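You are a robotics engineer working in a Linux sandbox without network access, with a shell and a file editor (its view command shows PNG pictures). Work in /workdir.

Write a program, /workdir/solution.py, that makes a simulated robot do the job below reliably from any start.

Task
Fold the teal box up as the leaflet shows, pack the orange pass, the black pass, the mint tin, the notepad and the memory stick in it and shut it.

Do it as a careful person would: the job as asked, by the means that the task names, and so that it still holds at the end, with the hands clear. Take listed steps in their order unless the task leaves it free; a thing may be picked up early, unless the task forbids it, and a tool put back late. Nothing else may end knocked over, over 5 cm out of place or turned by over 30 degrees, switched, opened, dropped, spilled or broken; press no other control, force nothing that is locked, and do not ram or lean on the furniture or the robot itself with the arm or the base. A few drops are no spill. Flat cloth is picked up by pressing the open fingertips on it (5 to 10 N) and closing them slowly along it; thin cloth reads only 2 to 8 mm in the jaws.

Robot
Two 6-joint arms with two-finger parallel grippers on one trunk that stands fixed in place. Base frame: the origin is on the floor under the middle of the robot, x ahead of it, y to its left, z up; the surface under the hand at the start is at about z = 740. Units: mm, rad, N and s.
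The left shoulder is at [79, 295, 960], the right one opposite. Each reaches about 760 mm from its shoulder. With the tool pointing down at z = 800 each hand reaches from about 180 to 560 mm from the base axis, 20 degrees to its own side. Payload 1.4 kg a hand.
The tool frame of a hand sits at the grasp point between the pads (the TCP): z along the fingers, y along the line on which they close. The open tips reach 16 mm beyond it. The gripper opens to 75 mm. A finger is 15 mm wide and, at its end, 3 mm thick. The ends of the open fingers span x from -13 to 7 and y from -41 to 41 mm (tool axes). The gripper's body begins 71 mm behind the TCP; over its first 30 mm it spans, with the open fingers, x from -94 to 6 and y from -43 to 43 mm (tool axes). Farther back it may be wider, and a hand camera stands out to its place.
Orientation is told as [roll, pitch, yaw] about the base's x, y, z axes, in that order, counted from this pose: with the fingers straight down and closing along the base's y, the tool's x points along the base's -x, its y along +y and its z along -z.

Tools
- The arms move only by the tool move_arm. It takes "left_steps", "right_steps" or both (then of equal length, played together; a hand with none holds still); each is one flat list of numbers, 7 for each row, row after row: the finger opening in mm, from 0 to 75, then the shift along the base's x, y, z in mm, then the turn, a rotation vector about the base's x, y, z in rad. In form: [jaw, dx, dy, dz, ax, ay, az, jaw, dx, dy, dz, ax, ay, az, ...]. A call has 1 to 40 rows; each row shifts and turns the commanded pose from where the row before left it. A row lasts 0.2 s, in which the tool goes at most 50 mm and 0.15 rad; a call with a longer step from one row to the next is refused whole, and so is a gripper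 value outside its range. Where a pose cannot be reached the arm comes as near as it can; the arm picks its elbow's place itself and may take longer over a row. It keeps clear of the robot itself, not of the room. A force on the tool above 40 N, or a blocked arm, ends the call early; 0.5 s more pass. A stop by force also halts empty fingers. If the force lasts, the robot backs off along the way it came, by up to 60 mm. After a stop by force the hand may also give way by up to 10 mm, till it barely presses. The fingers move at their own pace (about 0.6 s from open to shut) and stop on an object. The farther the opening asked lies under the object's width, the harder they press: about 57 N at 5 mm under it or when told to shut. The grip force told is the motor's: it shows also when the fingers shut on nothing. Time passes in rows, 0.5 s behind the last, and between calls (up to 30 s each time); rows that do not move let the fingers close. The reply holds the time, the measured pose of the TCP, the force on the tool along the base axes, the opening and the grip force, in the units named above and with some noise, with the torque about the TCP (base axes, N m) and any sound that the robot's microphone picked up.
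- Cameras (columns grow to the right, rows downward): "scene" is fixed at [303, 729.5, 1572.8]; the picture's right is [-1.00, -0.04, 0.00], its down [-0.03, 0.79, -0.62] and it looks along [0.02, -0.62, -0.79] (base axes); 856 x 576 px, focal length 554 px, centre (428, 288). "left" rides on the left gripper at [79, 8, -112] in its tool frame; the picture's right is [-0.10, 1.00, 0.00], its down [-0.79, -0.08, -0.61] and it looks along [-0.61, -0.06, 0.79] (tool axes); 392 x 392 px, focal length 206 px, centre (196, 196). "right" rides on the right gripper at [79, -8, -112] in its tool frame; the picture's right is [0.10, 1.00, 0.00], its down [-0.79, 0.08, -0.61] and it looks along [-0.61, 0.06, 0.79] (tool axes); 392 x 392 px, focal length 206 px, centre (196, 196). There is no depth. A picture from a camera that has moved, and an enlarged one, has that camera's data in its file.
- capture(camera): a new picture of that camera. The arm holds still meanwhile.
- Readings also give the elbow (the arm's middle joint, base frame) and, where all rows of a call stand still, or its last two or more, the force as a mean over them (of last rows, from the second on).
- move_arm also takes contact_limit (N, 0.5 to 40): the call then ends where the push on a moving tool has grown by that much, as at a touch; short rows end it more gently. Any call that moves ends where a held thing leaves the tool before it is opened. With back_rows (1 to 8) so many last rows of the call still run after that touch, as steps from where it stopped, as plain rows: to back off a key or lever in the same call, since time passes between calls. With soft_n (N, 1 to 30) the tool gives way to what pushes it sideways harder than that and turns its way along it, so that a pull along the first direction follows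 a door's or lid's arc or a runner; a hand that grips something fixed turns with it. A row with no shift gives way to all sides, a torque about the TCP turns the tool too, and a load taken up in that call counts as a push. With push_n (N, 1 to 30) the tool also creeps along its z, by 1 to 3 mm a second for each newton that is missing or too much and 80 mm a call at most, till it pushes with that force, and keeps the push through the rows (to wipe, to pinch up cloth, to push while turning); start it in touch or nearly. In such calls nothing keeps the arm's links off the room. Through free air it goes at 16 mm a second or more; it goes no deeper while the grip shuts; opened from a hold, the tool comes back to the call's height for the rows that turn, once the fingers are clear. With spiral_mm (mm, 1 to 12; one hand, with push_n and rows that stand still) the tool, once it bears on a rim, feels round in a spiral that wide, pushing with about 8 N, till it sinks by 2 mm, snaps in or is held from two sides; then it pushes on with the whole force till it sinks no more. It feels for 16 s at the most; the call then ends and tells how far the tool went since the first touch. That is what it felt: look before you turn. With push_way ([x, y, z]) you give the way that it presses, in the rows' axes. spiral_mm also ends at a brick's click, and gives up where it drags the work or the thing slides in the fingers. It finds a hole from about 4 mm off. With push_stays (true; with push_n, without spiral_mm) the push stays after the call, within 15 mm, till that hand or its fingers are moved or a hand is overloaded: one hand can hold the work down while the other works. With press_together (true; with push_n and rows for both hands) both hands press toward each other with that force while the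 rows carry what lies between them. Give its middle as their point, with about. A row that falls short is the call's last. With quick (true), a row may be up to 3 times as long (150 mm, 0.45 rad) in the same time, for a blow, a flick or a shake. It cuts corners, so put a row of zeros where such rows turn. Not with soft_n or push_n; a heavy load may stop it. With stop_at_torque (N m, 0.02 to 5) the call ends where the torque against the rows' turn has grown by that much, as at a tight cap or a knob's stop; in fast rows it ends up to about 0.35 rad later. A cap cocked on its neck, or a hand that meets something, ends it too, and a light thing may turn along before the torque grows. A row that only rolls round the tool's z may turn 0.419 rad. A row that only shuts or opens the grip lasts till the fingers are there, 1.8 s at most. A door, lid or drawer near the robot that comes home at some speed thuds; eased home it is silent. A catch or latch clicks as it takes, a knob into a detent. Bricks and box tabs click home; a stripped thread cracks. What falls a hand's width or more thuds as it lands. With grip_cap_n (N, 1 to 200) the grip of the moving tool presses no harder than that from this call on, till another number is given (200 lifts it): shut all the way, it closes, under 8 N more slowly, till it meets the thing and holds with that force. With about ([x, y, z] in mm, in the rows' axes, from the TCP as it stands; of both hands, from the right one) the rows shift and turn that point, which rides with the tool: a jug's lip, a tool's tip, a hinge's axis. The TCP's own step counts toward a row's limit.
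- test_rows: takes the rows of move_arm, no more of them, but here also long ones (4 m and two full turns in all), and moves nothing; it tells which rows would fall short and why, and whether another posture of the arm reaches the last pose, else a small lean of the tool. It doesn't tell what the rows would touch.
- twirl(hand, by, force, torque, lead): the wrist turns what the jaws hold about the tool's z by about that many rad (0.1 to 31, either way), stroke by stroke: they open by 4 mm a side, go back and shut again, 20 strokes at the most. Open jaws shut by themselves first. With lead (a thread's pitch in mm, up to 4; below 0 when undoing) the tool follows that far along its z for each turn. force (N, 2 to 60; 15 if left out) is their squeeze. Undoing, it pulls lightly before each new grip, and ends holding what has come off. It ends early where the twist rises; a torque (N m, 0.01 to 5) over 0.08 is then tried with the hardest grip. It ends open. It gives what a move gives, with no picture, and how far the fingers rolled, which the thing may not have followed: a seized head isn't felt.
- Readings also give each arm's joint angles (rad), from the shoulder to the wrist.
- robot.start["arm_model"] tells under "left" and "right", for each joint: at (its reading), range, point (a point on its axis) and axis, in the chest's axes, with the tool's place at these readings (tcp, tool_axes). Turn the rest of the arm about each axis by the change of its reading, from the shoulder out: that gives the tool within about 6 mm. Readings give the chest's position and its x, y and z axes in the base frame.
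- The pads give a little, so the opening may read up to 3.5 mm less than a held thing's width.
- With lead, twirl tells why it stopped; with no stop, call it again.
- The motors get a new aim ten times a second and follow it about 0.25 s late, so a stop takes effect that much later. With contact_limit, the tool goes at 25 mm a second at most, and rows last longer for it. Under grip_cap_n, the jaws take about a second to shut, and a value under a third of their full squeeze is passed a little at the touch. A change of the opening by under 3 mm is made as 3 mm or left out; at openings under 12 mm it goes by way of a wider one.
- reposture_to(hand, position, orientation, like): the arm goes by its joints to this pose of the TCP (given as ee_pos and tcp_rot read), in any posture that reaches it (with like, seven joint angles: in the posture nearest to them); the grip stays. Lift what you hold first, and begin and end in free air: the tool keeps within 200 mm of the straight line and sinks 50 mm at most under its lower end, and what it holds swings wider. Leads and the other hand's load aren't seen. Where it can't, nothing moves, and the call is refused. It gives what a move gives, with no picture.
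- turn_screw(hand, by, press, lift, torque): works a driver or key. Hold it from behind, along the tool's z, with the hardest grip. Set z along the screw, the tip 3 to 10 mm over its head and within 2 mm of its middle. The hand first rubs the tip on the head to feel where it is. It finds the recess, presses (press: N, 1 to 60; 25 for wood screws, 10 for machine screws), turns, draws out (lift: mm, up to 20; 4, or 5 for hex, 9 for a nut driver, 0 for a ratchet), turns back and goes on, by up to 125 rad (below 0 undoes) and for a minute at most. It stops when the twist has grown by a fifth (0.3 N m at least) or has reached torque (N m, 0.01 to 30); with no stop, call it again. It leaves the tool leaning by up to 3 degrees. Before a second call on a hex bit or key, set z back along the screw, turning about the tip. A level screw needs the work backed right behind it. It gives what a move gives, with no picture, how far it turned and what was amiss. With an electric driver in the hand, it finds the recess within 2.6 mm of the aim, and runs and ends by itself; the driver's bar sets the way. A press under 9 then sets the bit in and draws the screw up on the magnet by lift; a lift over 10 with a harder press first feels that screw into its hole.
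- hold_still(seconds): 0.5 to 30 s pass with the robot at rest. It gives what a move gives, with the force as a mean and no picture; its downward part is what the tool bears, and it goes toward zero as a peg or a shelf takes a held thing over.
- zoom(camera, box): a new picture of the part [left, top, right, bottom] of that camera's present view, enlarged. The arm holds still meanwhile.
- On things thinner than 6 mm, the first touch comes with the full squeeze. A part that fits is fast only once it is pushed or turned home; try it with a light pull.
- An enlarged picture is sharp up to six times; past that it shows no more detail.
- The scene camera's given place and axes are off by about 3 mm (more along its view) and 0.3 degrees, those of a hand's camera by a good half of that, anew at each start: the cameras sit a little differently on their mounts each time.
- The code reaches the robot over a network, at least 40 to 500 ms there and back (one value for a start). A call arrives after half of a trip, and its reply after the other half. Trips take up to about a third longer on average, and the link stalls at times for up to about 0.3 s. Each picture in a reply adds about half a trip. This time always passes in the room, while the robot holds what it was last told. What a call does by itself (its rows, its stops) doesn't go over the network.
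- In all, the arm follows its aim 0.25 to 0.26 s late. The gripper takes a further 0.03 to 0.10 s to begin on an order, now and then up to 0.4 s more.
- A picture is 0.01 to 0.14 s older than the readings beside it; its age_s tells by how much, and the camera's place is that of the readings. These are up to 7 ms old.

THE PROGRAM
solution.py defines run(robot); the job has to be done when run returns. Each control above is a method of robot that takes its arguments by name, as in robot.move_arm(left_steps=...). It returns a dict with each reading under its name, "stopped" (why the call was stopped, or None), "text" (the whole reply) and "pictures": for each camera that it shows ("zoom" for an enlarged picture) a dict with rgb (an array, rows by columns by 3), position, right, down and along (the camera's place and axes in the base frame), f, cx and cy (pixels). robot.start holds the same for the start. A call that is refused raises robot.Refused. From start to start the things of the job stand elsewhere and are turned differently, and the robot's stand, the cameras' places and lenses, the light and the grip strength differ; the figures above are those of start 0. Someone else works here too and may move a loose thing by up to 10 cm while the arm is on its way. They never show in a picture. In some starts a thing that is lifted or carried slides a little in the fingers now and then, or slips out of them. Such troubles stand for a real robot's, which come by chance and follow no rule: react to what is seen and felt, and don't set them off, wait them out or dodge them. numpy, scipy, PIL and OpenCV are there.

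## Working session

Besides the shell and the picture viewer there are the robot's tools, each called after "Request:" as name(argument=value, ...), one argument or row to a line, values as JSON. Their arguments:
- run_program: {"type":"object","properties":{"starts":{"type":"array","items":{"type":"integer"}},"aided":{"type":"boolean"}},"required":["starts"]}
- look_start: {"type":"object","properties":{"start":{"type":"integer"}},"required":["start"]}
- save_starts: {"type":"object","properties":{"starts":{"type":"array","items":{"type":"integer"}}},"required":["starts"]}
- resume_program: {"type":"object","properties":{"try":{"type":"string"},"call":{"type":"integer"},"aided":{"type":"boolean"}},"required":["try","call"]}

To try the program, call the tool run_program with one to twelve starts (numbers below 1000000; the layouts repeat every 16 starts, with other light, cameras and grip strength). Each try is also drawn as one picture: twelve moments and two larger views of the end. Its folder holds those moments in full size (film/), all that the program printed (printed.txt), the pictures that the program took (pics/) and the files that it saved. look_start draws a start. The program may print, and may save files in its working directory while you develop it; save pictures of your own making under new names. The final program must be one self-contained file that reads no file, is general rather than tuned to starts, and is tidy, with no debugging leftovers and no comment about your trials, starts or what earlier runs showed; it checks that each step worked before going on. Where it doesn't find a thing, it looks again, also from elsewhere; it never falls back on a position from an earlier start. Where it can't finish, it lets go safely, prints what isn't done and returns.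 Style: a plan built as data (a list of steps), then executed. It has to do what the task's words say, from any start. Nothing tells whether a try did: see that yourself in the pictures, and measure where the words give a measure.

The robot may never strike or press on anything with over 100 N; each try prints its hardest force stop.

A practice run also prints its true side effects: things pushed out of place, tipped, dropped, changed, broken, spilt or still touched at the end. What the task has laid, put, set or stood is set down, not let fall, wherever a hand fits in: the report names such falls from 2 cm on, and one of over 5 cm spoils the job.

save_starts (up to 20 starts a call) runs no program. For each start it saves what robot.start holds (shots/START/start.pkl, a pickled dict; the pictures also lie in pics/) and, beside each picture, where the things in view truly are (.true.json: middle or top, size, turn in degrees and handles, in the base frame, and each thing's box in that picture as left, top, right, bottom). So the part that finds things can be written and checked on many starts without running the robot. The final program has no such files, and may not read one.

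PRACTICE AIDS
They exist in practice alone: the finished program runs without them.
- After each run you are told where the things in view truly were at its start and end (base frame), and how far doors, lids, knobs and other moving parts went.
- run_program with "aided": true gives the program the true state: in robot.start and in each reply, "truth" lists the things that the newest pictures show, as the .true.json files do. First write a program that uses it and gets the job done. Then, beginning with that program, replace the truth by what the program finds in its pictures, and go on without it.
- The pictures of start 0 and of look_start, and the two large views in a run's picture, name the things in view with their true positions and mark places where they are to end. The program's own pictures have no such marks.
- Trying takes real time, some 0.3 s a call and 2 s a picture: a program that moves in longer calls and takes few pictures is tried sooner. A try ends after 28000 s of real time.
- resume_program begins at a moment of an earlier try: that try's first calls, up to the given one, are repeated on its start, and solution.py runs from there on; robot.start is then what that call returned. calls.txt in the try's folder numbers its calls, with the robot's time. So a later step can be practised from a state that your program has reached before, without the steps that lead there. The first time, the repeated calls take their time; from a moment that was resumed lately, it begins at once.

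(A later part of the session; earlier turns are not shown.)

```bash
cd /workdir/dev; sed -n 1,340p work.py
```

```text
# ---------------------------------------------------------------- getting the box and the hands ready

class Job:
    """The robot at its table."""

    def __init__(self, robot):
        self.body, self.room = Body(robot), Room(Box(HOME))
        self.hands = Hands(self.body, self.room)
        self.eyes = Eyes(self.hands)
        self.content = 0.0
        self.ahead = []

    def settle(self, step):
        """The best strokes for a step. Where the arms lack room for it or for those ahead, the box is slid first."""
        for slides_left in range(4, -1, -1):
            box, tasks = Box(HOME, self.room.box.angles), []
            for coming in {id(coming): coming for coming in [step] + self.ahead}.values():
                tasks.append(coming.ways(box, self.room))
                box = box.folded(coming.result)
            here = [self.hands.best(*task, self.room.box.frame @ inv(HOME)) for task in tasks]
            score = min(map(score_of, here))
            flat = self.room.box.angles["back wall"] < 6
            frame = self.better_place(tasks, score) if score < self.content and slides_left and flat else None
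            say(" settle", np.round([h[0] for h in here], 2).tolist(), *[f"{s.hand[0]}{s.how}" for s in here[0][1]], "" if frame is None else xyyaw(frame))
            if frame is None:
                break
            self.slide(frame)
            self.content = 0.08 * slides_left
        if not here[0][1]:
            raise Trouble("the arms have no room")
        self.content, self.ahead = min(here[0][0] - 0.15, 0.3), []
        return here[0][1]

    def path_to(self, frame):
        """The box's states on its way to a frame."""
        box, middle = self.room.box, pose((0, 110, 0))
        return [box] + [Box(step @ inv(middle), box.angles) for step in between(box.frame @ middle, frame @ middle, 40, 0.2, 2)]

    def better_place(self, tasks, score):
        """The frame at which the box best suits some tasks, if getting it there is worth it."""
        room, hands, options = self.room, self.hands, []
        square = np.pi * np.round(yaw_of(room.box.frame) / np.pi)
        things = {name: footprint(name, frame) for name, frame in room.things.items() if frame[2, 3] == TABLE}
        for x, y, yaw in grid(range(335, 520, 20), range(-180, 181, 30), np.radians((-20, -10, 0, 10, 20))):
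            frame = flat_pose(x, y, square + yaw)
            if min(x, put(frame, (0, 100, 0))[0]) > room.edge + 20 and distance(room.box.frame, frame, 0) < 220 and distance(room.box.frame, frame) > 10:
                near = [name for name, points in things.items() if room.box.distances(put(room.box.frame @ inv(frame), points)).min() < 16]
                cost = 0.06 + distance(room.box.frame, frame, 250) / 1000 + 0.2 * len(near)
                options += [(1 - cost, cost, frame)] * ("leaflet" not in near)
        for ways in filter(None, sum(tasks, ())):
            options = [(min(hope, hands.hope(ways, frame @ inv(HOME)) - cost), cost, frame) for hope, cost, frame in options]
            options = [option for option in options if option[0] > max(score, -0.4)]
        best = (score, None)
        for hope, cost, frame in sorted(options, key=score_of, reverse=True)[:16]:
            cleared = room.in_the_way(self.path_to(frame)[1:]) if hope > best[0] + 0.05 else []
            cost += 0.5 * sum(not self.free_spots(name, self.path_to(frame)) for name in cleared)
            for task in tasks:
                if hope > best[0] + 0.05:
                    hope = min(hope, hands.best(*task, frame @ inv(HOME), cleared)[0] - cost)
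            if hope > best[0] + 0.05:
                best = (hope, frame)
        return best[1]

    def slide(self, frame):
        """Slides the box to a frame, with one hand pressed on its floor and the other on its lid."""
        hands = self.hands
        for name in self.room.in_the_way(self.path_to(frame)[1:]):
            self.eyes.inspect(name)
            self.carry(name, self.free_spots(name, self.path_to(frame)))
        boxes = self.path_to(frame)
        score, pair = hands.best(presses("lid", grid((-60, 0, 60), (200, 275)), boxes, 9, 4),
                                 presses("floor", grid((-55, 0, 55), (-45, 10)), boxes, 9, 4), np.eye(4))
        say(" slide", round(score, 2), *[f"{s.hand[0]}{s.how}" for s in pair])
        if not pair:
            raise Trouble("the hands can't slide the box")
        hands.arrive({s.hand: s.come[0].pose for s in pair}, dict.fromkeys(HANDS, 0))
        hands.together({s.hand: s.press[0].landing() for s in pair})
        for k in [*range(1, len(boxes)), -1, -1, -1]:
            ends = {s.hand: (hands.arm[s.hand].goal, s.press[k].pose) for s in pair}
            rows = max(distance(*poses, 0) for poses in ends.values()) // 8 + 1
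            if k > 0 or max(np.hypot(*hands.lag(hand)[:2]) for hand in HANDS) > 4:
                for hand, arm in hands.arm.items():
                    arm.trim[:2] += np.clip(0.8 * hands.lag(hand)[:2], -10, 10)
                hands.together({s.hand: [s.press[k]._replace(pose=p, pace=12) for p in between(*ends[s.hand], 99, 9, rows)] for s in pair})
        for arm in hands.arm.values():
            arm.trim = np.zeros(6)
        hands.together({s.hand: [s.press[-1]._replace(push=s.press[0].push)] * 2 + s.press[-1].lifting() + [s.press[-1].hover(85)] for s in pair})
        self.room.box = boxes[-1]
        self.eyes.see()

    def approach(self, step):
        """Takes the hands over the start of a step's strokes, and gives the strokes as aimed by a look from there."""
        strokes = self.settle(step)
        for _ in range(3):
            planned, goals = self.room.box, PARK | {s.hand: s.come[0].pose for s in strokes}
            far = lambda: max(distance(self.hands.arm[s.hand].goal, goals[s.hand]) for s in strokes) > 60
            unseen = far()
            self.hands.arrive(goals, {s.hand: s.jaw for s in strokes})
            if unseen:
                self.eyes.see()
            if np.abs(self.room.box.corners() - planned.corners()).max() > 14:
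                strokes = self.settle(step)
            elif not far():
                break
        self.hands.arrive(PARK | {s.hand: s.come[0].pose for s in strokes}, {s.hand: s.jaw for s in strokes})
        return [s.placed(s.hand, self.eyes.move_for(s.hand)) for s in strokes]

    def take_hold(self, step):
        """Has one hand hold the box and takes the other to its work."""
        work, hold = self.approach(step)
        point = hold.press[0]
        if hold.jaw:
            shut = point._replace(jaw=1)
            self.hands.follow(hold.hand, hold.come + [point.clear(FREE, 10)] * 2 + [shut.clear(FREE)] * 6 + [shut], grip_cap_n=20)
        else:
            self.hands.follow(hold.hand, hold.come + point.landing())
        self.hands.follow(work.hand, work.come)
        return work, hold

    def let_go(self, work, hold):
        self.hands.relax(work.hand, work.leave)
        point = hold.press[0]
        self.hands.relax(hold.hand, ([point.clear(FREE)._replace(jaw=hold.jaw)] * 4 if hold.jaw else point.lifting()) + hold.come)

    def free_spots(self, name, boxes):
        """The best frames on the table for a thing, in easy reach and clear of the box in some states, each with a dislike."""
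        room, now, spots = self.room, self.room.things[name], []
        arm = self.hands.arm[nearer(now[:3, 3])]
        for x, y in grid(np.arange(max(room.edge + 40, 270), 565, 25), np.arange(max(np.multiply(room.span, arm.side)), 150, -35)):
            frame = flat_pose(x, y * arm.side, yaw_of(now) + np.radians(bearing(arm, (x, y * arm.side)) - bearing(arm, now[:, 3])))
            points = footprint(name, frame)
            others = min(off_block(points, thing, SIZES[other]).min() for other, thing in room.things.items() if other != name)
            from_box = min(box.distances(points).min() for box in boxes)
            if min(others, from_box) > 20 and stretch(frame) < 505:
                spots.append((frame, max(130 - from_box, 0) / 150 + max(50 - others, 0) / 150 + abs(x - 400) / 700))
        return [(frame @ pose(r=rot(turn * UP)), dislike + abs(turn) / 5)
                for (frame, dislike), turn in grid(sorted(spots, key=lambda spot: spot[1])[:6], (0, -0.6, 0.6))]

    def bring(self, name):
        """Puts a thing where it is easy to take; one that no hand can grip is drawn nearer."""
        hands, room = self.hands, self.room
        if not self.carry(name, self.free_spots(name, [room.box.folded({"back wall": 0, "lid": 0})])):
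            frame = room.things[name]
            ways = drags(room.box, name, frame, bearing(hands.arm[nearer(frame[:3, 3])], frame[:, 3]))
            for work in hands.best(ways, None, np.eye(4))[1] if ways else ():
                say(" drag", name, work.how)
                hands.arrive(PARK | {work.hand: work.come[0].pose}, {work.hand: 0})
                top, end = work.press
                hands.follow(work.hand, top.landing() + [end] + end.lifting() + [end.hover()])

    def carry(self, name, goals):
        """Carries a thing to one of some frames. Tells whether a hand had room for that."""
        hands, room, eyes = self.hands, self.room, self.eyes
        packed = {other: frame for other, frame in room.things.items() if frame[2, 3] > TABLE and other != name}
        ways = carries(room.box, name, room.things[name], goals, packed.items()) if goals else None
        strokes = hands.best(ways, None, np.eye(4), packed)[1] if ways else []
        if not strokes:
            return False
        (work,) = strokes
        hand, arm, (width, goal) = work.hand, hands.arm[work.hand], work.how
        say(" carry", name, hand, width, "lean", np.degrees(np.arccos(-work.take[0].pose[2, 2])).round(), xyyaw(goal).round())
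        take, up = self.pick(name, work)
        lay, over, other = work.lay[0], work.over[0], hands.arm[OTHER[hand]]
        load = put(inv(take.pose), footprint(name, room.things[name]))
        path = hands.route(hand, up.pose, over.pose, width, balls(other, other.goal, 75)[0], load, [name])[1]
        if self.body.move({hand: [up._replace(pace=8)] + [Point(step, pace=25) for step in path] + [over]}):
            self.body.anchor(hand)
            lay, over, goal = take, up, room.things[name]
        elif goal[2, 3] > TABLE:
            planned = room.box.frame
            eyes.see(visits=0)
            goal, lay = room.box.frame @ inv(planned) @ goal, lay.placed(eyes.move_for(hand, planned))
        hands.follow(hand, [over, lay.clear(24 * UP, 10)])
        arm.trim[:2] += np.clip(hands.lag(hand)[:2], -4, 4)
        hands.follow(hand, [lay.clear(9 * UP, 6), lay._replace(pace=3), lay])
        if arm.width < width - 9:
            raise Trouble(f"the {name} slipped out")
        room.things[name] = goal
        room.laid.add(name)
        hands.follow(hand, [lay._replace(jaw=arm.width + 8)] * 4)
        hands.follow(hand, [lay.clear(20 * UP, 6), over, over.hover(95)._replace(jaw=75)])
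        view = eyes.take(hand)
        for other in packed:
            eyes.spot(other, view)
        if not eyes.spot(name, view):
            eyes.inspect(name)
        return True

    def pick(self, name, work):
        """Grips a thing after a last look at it. Gives the point of the grip, and one above it."""
        hands, room, (width, _) = self.hands, self.room, work.how
        planned = room.things[name]
        hands.arrive(PARK | {work.hand: work.come[0].pose}, {work.hand: 75})
        self.eyes.spot(name, self.eyes.take(work.hand), 0.8)
        seen = min((room.things[name] @ pose(r=rot(half * UP)) for half in (0, np.pi)), key=lambda frame: distance(frame, planned))
        if distance(seen, planned, 50) > 15:
            raise Trouble(f"the {name} has moved")
        take, up = (point.placed(seen @ inv(planned)) for point in work.take + work.come)
        wide = min(width + (10 if seen[2, 3] > TABLE else 24), 75)
        room.laid.discard(name)
        hands.follow(work.hand, [point._replace(jaw=wide) for point in (up, up, take.clear(22 * UP), take.clear(FREE, 4), take.clear(FREE))])
        hands.follow(work.hand, [take.clear(FREE)._replace(jaw=0)] * 7, grip_cap_n=10)
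        say("  grip", hands.arm[work.hand].width, hands.lag(work.hand).round())
        if abs(hands.arm[work.hand].width - width) > 7:
            raise Trouble(f"the {name} isn't gripped as meant")
        return take, up if seen[2, 3] > TABLE else take.hover(36)


# ---------------------------------------------------------------- the steps

@dataclass
class Step:
    """Something to do to a part of the box, or to a thing. Ahead counts the later steps that the box's place should suit too."""
    name: str
    peak: float = 0
    enough: float = 0
    ahead: int = 0
    tries = 4

    @property
    def names(self):
        return FRONT[1:] if self.name == "wall top" else (self.name,)

    @property
    def result(self):
        return dict.fromkeys(self.names, (rest_after(self.peak) + 4) / len(self.names))

    @property
    def ranges(self):
        return {self.names: (0, rest_after(self.peak) + 16)}

    def lack(self, room):
        """By how much the step falls short of being done."""
        return self.enough - sum(room.box.angles[name] for name in self.names)

    def check(self, job, expected):
        job.room.box = job.room.box.folded(expected)
        job.eyes.see(self.ranges)


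class Fold(Step):
    """One hand lifts a short panel by its edge, stroke by stroke, and then bends it over."""
    tries, squeezes = 12, (12, 15, 9, 18)

    def ways(self, box, room):
        strokes, flat = [], box.folded(dict.fromkeys(self.names, 0))
        straight = [y for x, y in PANELS[self.names[-1]][3] if x == LENGTH[self.names[-1]]]
        for how in grid((-90, 90), (-20, -12, 0, 12, 20), (-26, -13, 0, 13, 26) if self.name == "wall top" else (-40, -20, 0, 20, 40)):
            fingers = Straddle(flat, self.name, *how)
            jaw = fingers.length + 14
            land = fingers.land(6, jaw)[-1]
            bend = [fingers.pry(14, jaw - 4)[-1], fingers.over(12, 120)] + [fingers.over(44, 125), fingers.over(44, self.peak)] * (self.peak > 120)
            if min(straight) + 10 < fingers.along < max(straight) - 10:
                strokes.append(Stroke(jaw, [PANELS[self.name][0], *self.names], abs(fingers.lean) / 40 + abs(fingers.along) / 1000, how,
                                      come=[land.hover(80)], bend=[land] + bend))
        return Ways(strokes), None

    def do(self, job):
        (work,) = job.approach(self)
        fingers = Straddle(Box(work.move @ HOME, job.room.box.angles), self.name, *work.how)
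        rest = (self.lift if fingers.angle < 52 else self.bend)(job.hands, job.hands.arm[work.hand], fingers)
        job.hands.follow(work.hand, [Point(job.hands.arm[work.hand].goal).hover(70)] + work.come)
        self.check(job, dict.fromkeys(self.names, max(rest, fingers.angle) / len(self.names)))

    def lift(self, hands, arm, fingers):
        back, flat = 14, fingers.angle < 8
        width, steep = back + fingers.span, back + 0.74 * fingers.length
        *down, met = fingers.meet(back, width)
        hands.follow(arm.hand, down)
        shift = (NUDGE - hands.trace(arm.hand, met, 2)) * met.way
        arm.trim, fingers.box = np.zeros(6), Box(pose(shift) @ fingers.box.frame, fingers.box.angles)
        self.squeezes = self.squeezes[1:] + self.squeezes[:1]
        for less in (0, 3.2, 6.4):
            stand = fingers.point(back, -3.5 if flat else -1, width - less, press=24 if flat else 21, thrust=3)
            hands.follow(arm.hand, [stand] + [stand._replace(jaw=stand.jaw - 3.2)] * 2, grip_cap_n=self.squeezes[-1] if flat else 15)
            say("  stand", np.linalg.norm(shift).round(1), round(width), arm.width, arm.squeeze, hands.lag(arm.hand).round(), hands.body.reply[arm.hand + "_contact_force"])
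            if arm.squeeze > 4 or not flat:
                break
        widths = [round(width), arm.width]  # DEV
        for _ in range(0 if flat else 4):
            if steep < arm.width < width + 1:
                width = arm.width - 2
                hands.follow(arm.hand, fingers.rocking(back, arm.width))
                widths.append(arm.width)  # DEV
        upright = arm.width <= steep
        if upright:
            hands.follow(arm.hand, [fingers.point(back, -1, width, thrust=2, squeeze=5) for width in np.arange(arm.width, back + 3, -4)])
            widths.append(arm.width)  # DEV
        hands.follow(arm.hand, fingers.pry(back, arm.width, 24 if flat else 19))
        say("  lift", *widths, arm.width, "G", hands.body.reply[arm.hand + "_grip_force"])
        hands.follow(arm.hand, fingers.release(back, 27, arm.width, min(back + fingers.span + 13, 75)))
        return rest_after(112 if upright else fingers.angle + 35)

    def bend(self, hands, arm, fingers):
        back = min(46, 66 - fingers.span)
        closing = [fingers.point(back, 0, width, squeeze=1) for width in np.arange(70, back + 2, -5)]
        over = [fingers.over(back, angle) for angle in np.arange(self.peak, 89, -6)]
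        hands.follow(arm.hand, fingers.land(back, 75) + closing + over[::-1] + over[:1] * 2, grip_cap_n=18)
        hands.body.wait(9)
        say("  bend", arm.width, tangle(self.name), "G", hands.body.reply[arm.hand + "_grip_force"])
        hands.follow(arm.hand, over[1::2] + fingers.release(back, 0, back + 2, 75))
        self.peak = min(self.peak + 3, 172)
        return rest_after(self.peak)


class Push(Step):
    """One hand pushes an ear or a raised side far over and keeps it there a while; the other holds the box."""

    @property
    def ears(self):
        return [name for name, panel in PANELS.items() if panel[0] == self.name]

    @property
    def result(self):
        return super().result | (dict.fromkeys(self.ears, -30) or {PANELS[self.name][0]: 86})

    @property
    def ranges(self):
        bent_back = self.ears or [self.name.replace("front", "back")]
        return dict.fromkeys(bent_back, (-55, 15)) | {self.name: (-45 * ("ear" in self.name), 110)}

    def ways(self, box, room):
        name, strokes = self.name, []
        if "ear" in name:
            box = box.folded({PANELS[name][0]: 85})
            holds = wall_holds(box, PANELS[name][0])
            options = [(tool(yaw, *lean), (40, np.sign(box.poses[name][2, 1]) * 4), lean[0] / 150, (yaw, *lean))
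                       for yaw, lean in grid(range(0, 360, 45), [(0, 0)] + grid((18, 28), range(0, 360, 45)))]
        else:
            holds = floor_holds(box, box.folded({name: self.peak}))
            options = [(leaning(box.creases[name], yaw, -lean, tilt), (40, along), (abs(tilt) + abs(lean - 10)) / 150 + abs(abs(yaw) - 90) / 300, (yaw, lean, tilt, along))
                       for yaw, lean, tilt, along in grid((-120, -90, -60, 60, 90, 120), (-10, 0, 10, 20), (-18, 0, 18), (-45, 0, 45))]
        for r, spot, dislike, how in options:
            push = pushing(box, name, self.peak, r, spot)
            after = sprung(box, push[-1].box)
            back = [point.clear(FREE, 10) for point in pushing(after.folded({name: after.angles[name] - 10}), name, self.peak, r, spot, 3)[2::-1]]
            first, last = (point.clear(-14 * unit(point.way * (1, 1, 0))) for point in (push[0], back[-1]))
            strokes.append(Stroke(0, [name], dislike, how, come=[first.hover(85), first], push=push, leave=back + [last, last.hover(85)]))
```

```bash
cd /workdir/dev; sed -n 340,650p work.py; cat harness.py exp.py res.py sm.py
```

```text
            strokes.append(Stroke(0, [name], dislike, how, come=[first.hover(85), first], push=push, leave=back + [last, last.hover(85)]))
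        return Ways(strokes), holds

    def do(self, job):
        work, hold = job.take_hold(self)
        job.hands.follow(work.hand, work.push[:-2])
        job.hands.trace(work.hand, work.push[-2])
        short = job.hands.trace(work.hand, work.push[-1], 1)
        job.body.wait(11)
        say("  push", self.peak, tangle(self.name), "short", round(short, 1), "trim", job.hands.arm[work.hand].trim[:3].round())
        job.let_go(work, hold)
        self.check(job, self.result)
        if self.lack(job.room) < 15:
            self.peak = min(self.peak + 4 + self.lack(job.room), 168)


class RaiseFront(Step):
    """One hand takes the inner wall and draws the front wall up by it."""
    ranges = {"front wall": (0, 90), FRONT[1:]: (10, 120)}

    def ways(self, box, room):
        crease, strokes = box.creases[self.name], []
        front, slope = box.angles[self.name], sum(box.angles[name] for name in FRONT)
        for how in grid((-90, 90), (-18, 0, 18), (-25, 0, 25), (105, 115, 125)):
            yaw, tilt, along, last = how

            def point(front, slope, pull, jaw):
                state = box.folded({self.name: front} | dict.fromkeys(FRONT[1:], (slope - front) / 2))
                grip = at(put(state.poses["inner wall"], (34, along, 0)), leaning(crease, yaw, slope - 90, tilt))
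                return Point(grip, state.poses[self.name][:3, :3] @ (pull / 2, 0, pull), 6, state, state.poses[self.name][:3, 2], jaw)
            first, end = point(front, slope, 0, 26), point(self.result[self.name], 90, 0, 26)
            lift = [point(angle, np.interp(angle, (0, self.peak), (90, last)), 4, 1) for angle in np.linspace(front, self.peak, 6)[1:]]
            above = first.clear(-45 * first.pose[:3, 2])
            strokes.append(Stroke(26, FRONT, abs(tilt) / 100 + (125 - last) / 150, how, come=[above.hover(), above], reach=[first],
                                  lift=lift, leave=[end._replace(jaw=1)] + [end] * 4 + [end.hover(115)]))
        return Ways(strokes), floor_holds(box, lift[-1].box, 20)

    def do(self, job):
        work, hold = job.take_hold(self)
        job.hands.follow(work.hand, work.reach + [work.reach[0]._replace(jaw=1)] * 5 + work.lift[:-1], grip_cap_n=20)
        short = job.hands.trace(work.hand, work.lift[-1], 2)
        say("  front", *map(tangle, FRONT), "short", round(short, 1), job.hands.arm[work.hand].width)
        job.let_go(work, hold)
        self.check(job, self.result)


class RollIn(Step):
    """One finger rolls the inner wall over the ears while the other backs the front wall; the palm presses the tabs home."""
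    result, names = LATCHED, FRONT
    ranges = {"front wall": (20, 95), FRONT[1:]: (30, 170)}

    def ways(self, box, room):
        crease, strokes = box.creases[self.name], []
        outward, done = crease[:3, 0], box.folded(self.result)
        front, least = box.angles[self.name], box.angles["wall top"] + box.angles["inner wall"]
        # the front wall's angle, the bend of its top, the spot on the inner wall, the tool's lean, the other finger's gap
        stiff = [(front, least, 22, 25, 70), ((front + 80) / 2, (least + 80) / 2, 22, 25, 70), (80, 80, 22, 25, 70), (80, 100, 22, 25, 35)]
        limp = [(front, least, 22, 35, 70), (55, 105, 30, 35, 25), (60, 112, 32, 35, 0), (72, 110, 30, 30, 0)]
        steps = (stiff if least < 64 else limp) + [(87, 100, 22, 22, 1), (89, 118, 28, 15, 1), (90, 135, 33, 8, 2), (90, 148, 40, -2, 1), (90, 153, 46, -11, 0)]
        for yaw in (-90, 90):
            side, roll = np.sign(leaning(crease, yaw, 0, 0)[:, 0] @ crease[:3, 1]), []
            for angle, bend, spot, lean, slack in steps if least < 150 else [(90, least, 40, 0, 25), steps[-1]]:
                bend = max(bend, least)
                state = box.folded({self.name: angle, "wall top": bend / 2, "inner wall": bend / 2})
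                r, normal = leaning(crease, yaw, -lean, 0), state.poses["inner wall"][:3, 2]
                tip = put(state.poses["inner wall"], (spot, side * 45, -CARD / 2))
                across = r[:, 1] * np.sign(r[:, 1] @ outward)
                wall = state.poses[self.name]
                to_rim = put(wall, (LENGTH[self.name], 0, -CARD / 2)) - tip
                width = min(max(to_rim @ across, to_rim @ wall[:3, 2] / min(across @ wall[:3, 2], -0.3)) + slack, 75)
                heel = vec(-np.clip(20 * r[2, 0], -6, 6), -np.sign(r[:, 1] @ outward) * (width / 2 + 3 * np.clip((110 - bend) / 40, 0, 1)), 16)
                roll.append(Point(at(tip, r, heel), 5 * (bend > 80) * (normal if slack > 10 else normal * UP), 5, state, normal, width))
            # the fingertips' place and height, their swing outward and along the wall, the pace, the jaws
            astride = [Point(at(put(crease, (out, side * 45, height)), leaning(crease, yaw, swing, side * tilt)), FREE, pace, done, FREE, jaw, PALM)
                       for out, height, swing, tilt, pace, jaw in ((0, 12, 11, 0, 3, 6.5), (-3.4, 10, 0, 0, 1, 6.5), (-3.4, 14, 0, 0, 6, 13),
                       (-3.4, 18, 0, 10, 6, 13), (-3.4, 23, 0, 21, 6, 13), (-3.4, 18, 0, 21, 6, None), (-3.4, 24, 0, 21, 6, 24))]
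            first = roll[0].clear(-14 * roll[0].way * (1, 1, 0))
            strokes.append(Stroke(75, (*FRONT, "left front ear", "right front ear", "palm"), 0, (yaw,), come=[first.hover(125), first], roll=roll,
                                  pinch=astride[:2], tilt=astride[2:5], seat=astride[5:6], leave=astride[6:] * 3 + [astride[6].hover(95)]))
        return Ways(strokes), floor_holds(box, done)

    def do(self, job):
        work, hold = job.take_hold(self)
        hands, hand, arm = job.hands, work.hand, job.hands.arm[work.hand]
        hands.follow(hand, work.roll, grip_cap_n=20)
        say("  roll", arm.width, *map(tangle, FRONT), hands.lag(hand).round())
        for again in (False, True, True):
            if 14 <= arm.width < 30 or not again:
                hands.follow(hand, [work.pinch[0]._replace(jaw=arm.width + 12)] * 4 * again + work.pinch[:1] * 4, grip_cap_n=36)
                say("  swung", arm.width, *map(tangle, FRONT), hands.lag(hand).round())
                hands.follow(hand, work.pinch[1:] * 3)
                say("  pinch", arm.width, *map(tangle, FRONT), hands.lag(hand).round())
        if arm.width < 14:
            hands.follow(hand, [work.pinch[1]._replace(jaw=13)] * 3)
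            hands.follow(hand, work.tilt)
            self.seat(hands, arm, work.seat[0])
        else:
            work.leave = [work.roll[-1].clear(FREE)._replace(jaw=75)] * 4 + work.come[:1]
        job.let_go(work, hold)
        self.check(job, {self.name: 55, "wall top": 50, "inner wall": 50})

    def seat(self, hands, arm, point):
        """Presses the wall's top till the tabs click, while the jaws keep them over their slots."""
        jaw = 9.6
        for force in (18, 24, 28, 30, 32, 32):
            if abs(arm.width - 9.4) > 0.35:
                hands.follow(arm.hand, [point.clear(5 * UP, 6)] + [point.clear(5 * UP)._replace(jaw=jaw)] * 5 + [point])
            hands.follow(arm.hand, [point._replace(push=-force * UP)] * 2)
            say("  seat", force, jaw, arm.width, arm.squeeze, *map(tangle, FRONT), hands.body.heard)
            jaw = np.clip(arm.jaw + 9.4 - arm.width, 7.5, 10.5)
            if hands.body.heard.count("click") > 1:
                break
        hands.follow(arm.hand, [point])

    def check(self, job, expected):
        if "click" in job.body.heard:
            job.room.box = job.room.box.folded(LATCHED)
            job.eyes.see()
        else:
            super().check(job, expected)
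            if job.room.box.angles[self.name] > 80:
                job.room.box = job.room.box.folded({"wall top": 60, "inner wall": 95})


class RaiseBack(Step):
    """One hand takes the lid by a wing and draws it up, and the back wall with it, so that its crease gives."""
    result = {"back wall": 14, "lid": -3}
    ranges = {"back wall": (0, 45)}

    def ways(self, box, room):
        crease, strokes = box.creases[self.name], []
        for wing, last in grid(("left lid wing", "right lid wing"), (0, 12, 24)):
            def point(back, pull, jaw):
                state = box.folded({self.name: back})
                r = leaning(crease, 180, np.interp(back, (0, 80), (-15, last)), 0)
                spot = put(state.poses[wing], (30, 8 if "left" in wing else -8, 0))
                return Point(at(spot, r, (0, 0, 6)), state.poses["lid"][:3, :3] @ (pull, 0, pull), 8, state, FREE, jaw)
            first, end = point(box.angles[self.name], 0, 28), point(22, 0, 28)
            lift = [point(back, pull, 1) for back, pull in ((15, 2), (30, 2), (45, 2), (self.peak, 2), (40, 0), (22, 0))]
            strokes.append(Stroke(28, [wing], (24 - last) / 150, (wing, last), come=[first.clear(-60 * first.pose[:3, 2]), first],
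                                  lift=lift, leave=[end] * 4 + [end.clear(-70 * end.pose[:3, 2])]))
        return Ways(strokes), floor_holds(box, lift[3].box, 20, grid((-60, 0, 60), (-35, 0)))

    def do(self, job):
        work, hold = job.take_hold(self)
        job.hands.follow(work.hand, [work.come[-1]._replace(jaw=1)] * 5, grip_cap_n=20)
        job.hands.follow(work.hand, work.lift)
        job.let_go(work, hold)
        self.check(job, self.result)


@dataclass
class Fetch:
    """A thing that lies at the end of the arms' reach is put nearer."""
    name: str
    ahead, tries, result = 0, 4, {}

    def lack(self, room):
        return float(stretch(room.things[self.name]) > 535)

    def do(self, job):
        job.eyes.inspect(self.name)
        job.bring(self.name)
        self.check(job, {})

    def check(self, job, expected):
        job.eyes.inspect(self.name)


@dataclass
class Pack(Fetch):
    """A hand lays a thing on the box's floor, at a place and a yaw of the box's axes, clear of the lid's wings and flap."""
    place: tuple
    yaw: float
    tries = 8

    def goals(self, frame):
        return [(frame @ pose((*self.place, CARD), rot(np.radians(self.yaw + half) * UP)), 0) for half in (0, 180)]

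    def ways(self, box, room):
        goals = self.goals(box.frame)
        return carries(box, self.name, goals[0][0], goals[:1], hands=[nearer(room.things[self.name][:3, 3])]), None

    def lack(self, room):
        u, v, _ = put(inv(room.box.frame), footprint(self.name, room.things[self.name])).T
        return max(np.abs(u).max() - 94, -76 - v.min(), v.max() - 88, self.name not in room.laid)

    def do(self, job):
        job.eyes.inspect(self.name)
        if not job.carry(self.name, self.goals(job.room.box.frame)):
            job.bring(self.name)


class Shut(Step):
    """One hand pushes the back wall up and the lid over; the other holds the front wall, then tucks the flap in behind it."""
    result = dict.fromkeys(("back wall", "lid", "lid flap", "left lid wing", "right lid wing", "left back ear", "right back ear"), 91)
    ranges = {("back wall", "lid"): (0, 184), "back wall": (0, 92), "lid": (-10, 94)}
    names = ("back wall", "lid")

    def ways(self, box, room):
        crease, front, strokes, holds = box.creases["back wall"], box.creases["front wall"], [], []
        # the back wall's angle, the lid's, and how far from the lid's end the fingertips are
        steps = [(30, 0, 26), (50, 7, 32), (70, 10, 38), (88, 12, 42), (90, 28, 42), (90, 43, 44)]
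        now = box.angles["back wall"], box.angles["lid"]
        steps = [(*now, np.interp(sum(now), (10, 100), (22, 42)))] + [s for s in steps if s[0] + s[1] > sum(now) + 10] + [(90, 58, 48)]
        for how in grid((-90, 90), (32, 40), (-18, 0, 18), (-40, 0, 40)):
            yaw, lean, tilt, along = how
            r = leaning(crease, yaw, -lean, tilt)
            swing = [lid_point(box, r, along, *step) for step in steps]
            shut = [lid_point(box, r, along, 90, lid, 48)._replace(pace=4) for lid in (71, 76, 80, 86, 91)]
            first = swing[0].clear(20 * crease[:3, 0])
            strokes.append(Stroke(0, ["lid", "lid flap"], abs(tilt) / 100 + (lean - 32) / 100 + abs(along) / 500, how,
                                  come=[first.clear(30 * crease[:3, 0]).hover(115), first], swing=swing, shut=shut))
        for how in grid((-90, 90), (-18, 0, 18), (-45, 0, 45)):
            yaw, tilt, along = how
            r = leaning(front, yaw, -47, tilt)
            press = Point(tiptoe(put(front, (-3.6, along, 55.5)), r), -15 * UP, 8, box)
            tuck = [Point(at(put(front, (out, along, height)), r), -force * front[:3, 0], pace, box) for out, height, force, pace in
                    ((13, 70, 0, 10), (13, 82, 0, 10), (-14.5, 81.5, 2, 4), (-12.5, 68.5, 2, 3.5), (-11.5, 61.5, 2, 3), (8, 66.5, 0, 4), (58, 98, 0, 15))]
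            holds.append(Stroke(0, (*FRONT, "left front ear", "right front ear"), abs(tilt) / 100 + abs(along) / 500, how,
                                come=[press.hover(100)], tuck=tuck, press=[press]))
        return Ways(strokes), Ways(holds)

    def do(self, job):
        work, hold = job.take_hold(self)
        hands = job.hands
        hands.follow(work.hand, work.swing)
        say("  swing", lstate(), hands.lag(work.hand).round())
        hands.follow(hold.hand, [hold.press[0].clear(3 * UP)] + hold.tuck[:2])
        hands.follow(work.hand, work.shut[:1])
        say("  71", lstate(), hands.lag(work.hand).round())
        hands.follow(hold.hand, hold.tuck[2:3])
        for lid, flap in zip(work.shut[1:3], hold.tuck[3:5]):
            hands.together({work.hand: [lid._replace(pace=3)], hold.hand: [flap]})
            say("  tuck", lstate(), hands.lag(work.hand).round(), hands.lag(hold.hand).round())
        hands.follow(hold.hand, hold.tuck[5:])
        hands.follow(work.hand, work.shut[3:4])
        say("  86", lstate(), hands.lag(work.hand).round())
        if hands.lag(work.hand)[2] < -17:
            hands.follow(work.hand, [point.clear(15 * UP) for point in work.swing[:-5:-1]] + [work.come[0].hover(260)])
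            self.check(job, {"back wall": 50, "lid": 35})
        else:
            hands.follow(work.hand, [work.shut[-1]] + [work.shut[-1]._replace(push=-10 * UP)] * 2)
            job.body.wait(8)
            say("  91", lstate(), hands.lag(work.hand).round())
            hands.follow(work.hand, work.shut[-1].lifting() + [work.shut[-1].hover(215)])
            self.check(job, self.result)


PACKING = [
    Pack("orange pass", place=(-54, -20), yaw=0),
    Pack("black pass", place=(54, -20), yaw=0),
    Pack("mint tin", place=(-37, 56), yaw=0),
    Pack("notepad", place=(39, 56), yaw=0),
    Pack("memory stick", place=(0, -10), yaw=90),
]
PLAN = [
    *[Fetch(step.name) for step in PACKING],
    Fold("right side", peak=112, enough=50, ahead=1),
    Push("right side", peak=155, enough=86),
    Fold("left side", peak=112, enough=50, ahead=1),
    Push("left side", peak=155, enough=86),
    Push("left front ear", peak=142, enough=74, ahead=1),
    Push("left back ear", peak=158, enough=87),
    Push("right front ear", peak=142, enough=74, ahead=1),
    Push("right back ear", peak=158, enough=87),
    Fold("wall top", peak=112, enough=48, ahead=2),
    RaiseFront("front wall", peak=80, enough=25),
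    RollIn("front wall", enough=265),
    Fold("right lid wing", peak=157, enough=84),
    Fold("left lid wing", peak=157, enough=84),
    Fold("lid flap", peak=142, enough=74),
    RaiseBack("back wall", peak=58, enough=8, ahead=11),
    *PACKING,
    *PACKING,  # once more, for what the fingers have nudged aside
    Shut("lid", enough=174),
]


def run(robot):
    job, plan = Job(robot), copy.deepcopy(PLAN)
    try:
        job.eyes.survey()
        execute(job, plan)
    except (Trouble, robot.Refused) as trouble:
        print(f"Not done: {', '.join(f'{type(step).__name__} {step.name}' for step in plan)}; {trouble}.")
        job.hands.retreat()


def execute(job, plan):
    """Takes the steps off the plan as they get done."""
    while plan:
        step = plan[0]
        if stage(job, plan): return  # DEV
        job.content, job.ahead = 0.55, plan[1:1 + step.ahead]
        for _ in range(step.tries):
            if step.lack(job.room) <= 0:
                break
            try:
                step.do(job)
            except Trouble as trouble:
                say("TROUBLE", trouble)
                job.hands.retreat()
                step.check(job, {})
        if step.lack(job.room) > 6:
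            raise Trouble(f"the {step.name} doesn't stay as it should")
        plan.pop(0)
    job.hands.arrive(PARK)

import pickle, os, sys, time, traceback
np.set_printoptions(precision=1, suppress=True, linewidth=220)
SHORT={'left side':'Ls','right side':'Rs','left front ear':'Lf','right front ear':'Rf','left back ear':'Lb','right back ear':'Rb','front wall':'F','wall top':'T','inner wall':'I','back wall':'B','lid':'Lid','left lid wing':'Lw','right lid wing':'Rw','lid flap':'Fl'}
class Spy:
    """dev wrapper: counts calls, logs"""
    def __init__(self, robot, n=0):
        self.r=robot; self.n=n; self.start=robot.start; self.Refused=robot.Refused; self.truth=robot.start.get('truth'); self.log=[]
    def __getattr__(self, name):
        def call(**kw):
            self.n+=1
            r=getattr(self.r,name)(**kw)
            self.truth=r.get('truth',self.truth)
            self.log.append((self.n,name,kw,{k:v for k,v in r.items() if k!='pictures'}))
            for k,p in r.get('pictures',{}).items():
                self.last=p
            return r
        return call
    def __getstate__(self): return {}
    def __setstate__(self,s): pass
SPY=None
LOG=None
def say(*a):
    print(f'[{SPY.n}]',*a,file=LOG,flush=True)
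def tstate():
    if not SPY.truth: return ''
    T={t['name']:t for t in SPY.truth}; b=T.get('teal box')
    return (f"box {b['centre']} y{b['yaw']:.0f} t{b['tilt']} " if b else '')+' '.join(f"{s}{T['teal box '+n]['now']:.0f}" for n,s in SHORT.items() if 'teal box '+n in T)
import types
def _mod():
    m=types.ModuleType('solmod'); sys.modules['solmod']=m
    for n,c in list(globals().items()):
        if isinstance(c,type) and c.__module__ in ('<run_path>','solution','solmod','__main__'): c.__module__='solmod'; setattr(m,n,c)
def checkpoint(name,state):
    pickle.dump((SPY.n,state),open(f'ck_{name}.pkl','wb')); say('CHECKPOINT',name)
def begin(robot,resume=None):
    global SPY,LOG
    LOG=open('log.txt','w'); _mod()
    SPY=Spy(robot)
    if resume:
        SPY.n,state=pickle.load(open('/workdir/runs/'+resume,'rb'))
        return state
def true_box(truth,box):
    T={t['name']:t for t in truth}
    ang={n:T['teal box '+n]['now'] for n in NAMES if 'teal box '+n in T}
    box=box.folded(ang)
    if 'teal box lid' in T and 'teal box back wall' not in T:
        box=box.folded({'back wall':np.degrees(np.arcsin(np.clip((T['teal box lid']['pivot'][2]-741.5)/52.8,-1,1)))})
    local=Box(np.eye(4),box.angles)
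    A=[local.creases[n][:2,3] for n in ang]; B=[T['teal box '+n]['pivot'][:2] for n in ang]
    if 'teal box' in T: A.append((0,0)); B.append(T['teal box']['centre'][:2])
    A,B=np.array(A),np.array(B); frame=box.frame
    if len(A)>2:
        a,b=A-A.mean(0),B-B.mean(0)
        yaw=np.arctan2((a[:,0]*b[:,1]-a[:,1]*b[:,0]).sum(),(a*b).sum())
        frame=flat_pose(*(B.mean(0)-rot((0,0,yaw))[:2,:2]@A.mean(0)),yaw)
    return Box(frame,box.angles),ang
def run(robot):
    t=time.process_time()
    try:
        main(robot)
    except Exception:
        LOG.write(''.join(traceback.format_exc().splitlines(True)[-9:])); print('EXC')
    finally:
        say('END cpu',round(time.process_time()-t),'clock',SPY.log[-1][3].get('clock') if SPY.log else 0)
        pickle.dump(SPY.log,open('calls.pkl','wb')); pickle.dump(VIEWS,open('views.pkl','wb')); LOG.close()
VIEWS=[]
def keep(hands,camera,view):
    picture=dict(SPY.last); picture['rgb']=cv2.imencode('.jpg',np.asarray(picture['rgb'])[...,:3],[cv2.IMWRITE_JPEG_QUALITY,98,cv2.IMWRITE_JPEG_SAMPLING_FACTOR,cv2.IMWRITE_JPEG_SAMPLING_FACTOR_444])[1]
    VIEWS.append(dict(n=SPY.n,camera=camera,picture=picture,pose=view.pose,truth=SPY.truth,frame=hands.room.box.frame,angles=hands.room.box.angles,things=dict(hands.room.things),
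                      arms=[balls(a,a.now(),a.width)[0] for a in hands.arm.values()],tips={h:put(a.now(),TIP) for h,a in hands.arm.items()}))
def xyyaw(f): return np.r_[f[:2,3],np.degrees(yaw_of(f))]
WORLD=[np.eye(4)]
def world(box): WORLD[0]=box.frame@inv(true_box(SPY.truth,box)[0].frame) if SPY.truth else np.eye(4)
def tangle(name):
    T={t['name']:t for t in SPY.truth or []}
    return T.get('teal box '+name,{}).get('now')
def lstate():
    T={t['name']:t for t in SPY.truth or []}; b=T.get('teal box'); l=T.get('teal box lid')
    return (f"{b['centre'][:2]} t{b['tilt']} " if b else '')+' '.join(f"{SHORT[n]}{T['teal box '+n]['now']:.0f}" for n in ('back wall','lid','left lid wing','right lid wing','lid flap','wall top') if 'teal box '+n in T)
def ints(a): return ','.join(str(int(round(x))) for x in a)
def saw(box,views,ranges,cov,corrections,sought,seen):
    out=[' see',''.join(v.camera[0] for v in views),f'{seen.sum()}/{sought.sum()}',ints(xyyaw(box.frame))]
    ang={}
    if SPY.truth:
        tb,ang=true_box([t for v in VIEWS[-len(views):] for t in v['truth']],box)
        out.append('e'+ints(gap(WORLD[0]@tb.frame,box.frame)[[0,1,5]]*(1,1,57)))
    out+=[v.camera[0]+ints(put(c,v.pivot)-v.pivot) for v,c in zip(views,corrections) if v.camera!='scene']
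    groups=[tuple(np.atleast_1d(k)) for k in ranges]
    for g in groups+[g for g in [(n,) for n in NAMES[1:] if n not in FRONT[1:]]+[FRONT[1:]] if g not in groups]:
        w=np.r_[0,0,np.isin(NAMES,g)]; a=sum(box.angles[n] for n in g); t=sum(ang[n] for n in g) if all(n in ang for n in g) else None
        if g in groups or t is not None and abs(t-a)>5: out.append(f"{SHORT[g[0]]}{a:.0f}~{np.sqrt(w@cov@w):.0f}"+(f"({t:.0f})" if t is not None else '')+('!' if t is not None and abs(t-a)>8 else ''))
    say(*out)
def spotted(name,view,s,frame):
    T={t['name']:t for t in SPY.truth or []}.get(name)
    if frame is not None and s>.5: say('  spot',name[:3],view.camera[0],round(s,2),ints(xyyaw(frame)),'e'+ints((inv(WORLD[0])@frame)[:2,3]-T['centre'][:2])+f" z{T['centre'][2]:.0f}" if T else '')
STOP=[None]
def stage(job,plan):
    k=len(PLAN)-len(plan); pickle.dump((SPY.n,(job,plan,WORLD[0])),open(f'ck_{k}.pkl','wb'))
    say('STEP',k,type(plan[0]).__name__,plan[0].name,'t',round(job.body.reply['clock']),'cpu',round(time.process_time()))
    return k==STOP[0]

RESUME=None; STOP[0]=None; CALL=None
def main(robot):
    if RESUME:
        job,_,WORLD[0]=begin(robot,f"{RESUME[0]}/ck_{RESUME[1]}.pkl"); job.body.robot=SPY; plan=copy.deepcopy(PLAN)[RESUME[1]:]
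        if CALL:
            SPY.n=CALL; job.body.take(robot.start)
            for h,a in job.body.arm.items(): a.jaw=a.width; job.body.anchor(h)
            plan[0].check(job,{})
    else:
        begin(robot); job=Job(SPY); plan=copy.deepcopy(PLAN); job.eyes.survey()
    execute(job,plan)
import sys,re,os,glob
# python res.py [RUN K] [stop=K]
a=[x for x in sys.argv[1:] if '=' not in x]; stop=[x[5:] for x in sys.argv[1:] if 'stop=' in x]; call=[x[5:] for x in sys.argv[1:] if 'call=' in x]
s=open('/workdir/dev/exp.py').read()
s=re.sub(r'RESUME=.*',f"RESUME={(a[0],int(a[1])) if a else None}; STOP[0]={stop[0] if stop else None}; CALL={call[0] if call else None}",s,count=1)
open('/workdir/dev/exp.py','w').write(s); os.system('sh /workdir/dev/build.sh')
if a: os.system(f"grep 'STEP {a[1]} ' /workdir/runs/{a[0]}/log.txt")
import sys,glob,re
# compact summary of runs: python sm.py 077
for d in sorted(glob.glob(f'/workdir/runs/{sys.argv[1]}*'),key=lambda d:int(d.split('start')[1])):
    L=open(d+'/log.txt').read().split('\n'); out=[]; cur=None; last=''
    for l in L:
        m=re.match(r'\[\d+\] STEP (\d+) (\w+) (.*) t ',l)
        if m:
            if cur and cur[1]: out.append(cur[0]+':'+cur[1]+last)
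            cur=[m[1],'']; last=''; continue
        w=l.split()[1:2]
        if not w or not cur: continue
        c={'slide':'s','lift':'l','bend':'b','push':'p','front':'f','roll':'r','seat':'.','carry':'c','drag':'D','swing':'w','TROUBLE':'!','STOP':'X'}.get(w[0],'')
        if w[0]=='route' and float(l.split()[-1])<-0.05: c='R'
        cur[1]+=c
        m=re.search(r'[A-Za-z]+-?\d+~\d+(\((-?\d+)\)!?)?',l)
        if w[0]=='see' and m and cur[1][-1:] in 'lbpfw' : last=(m[2] or '?')+('!' if m[0][-1]=='!' else '')
    if cur: out.append(cur[0]+':'+cur[1]+last)
    print(d.split('start')[1],*out,'|',*[l[:90] for l in L if re.match(r'[\w.]+(Error|Trouble|Refused)',l)],L[-2].split('END')[-1])
```

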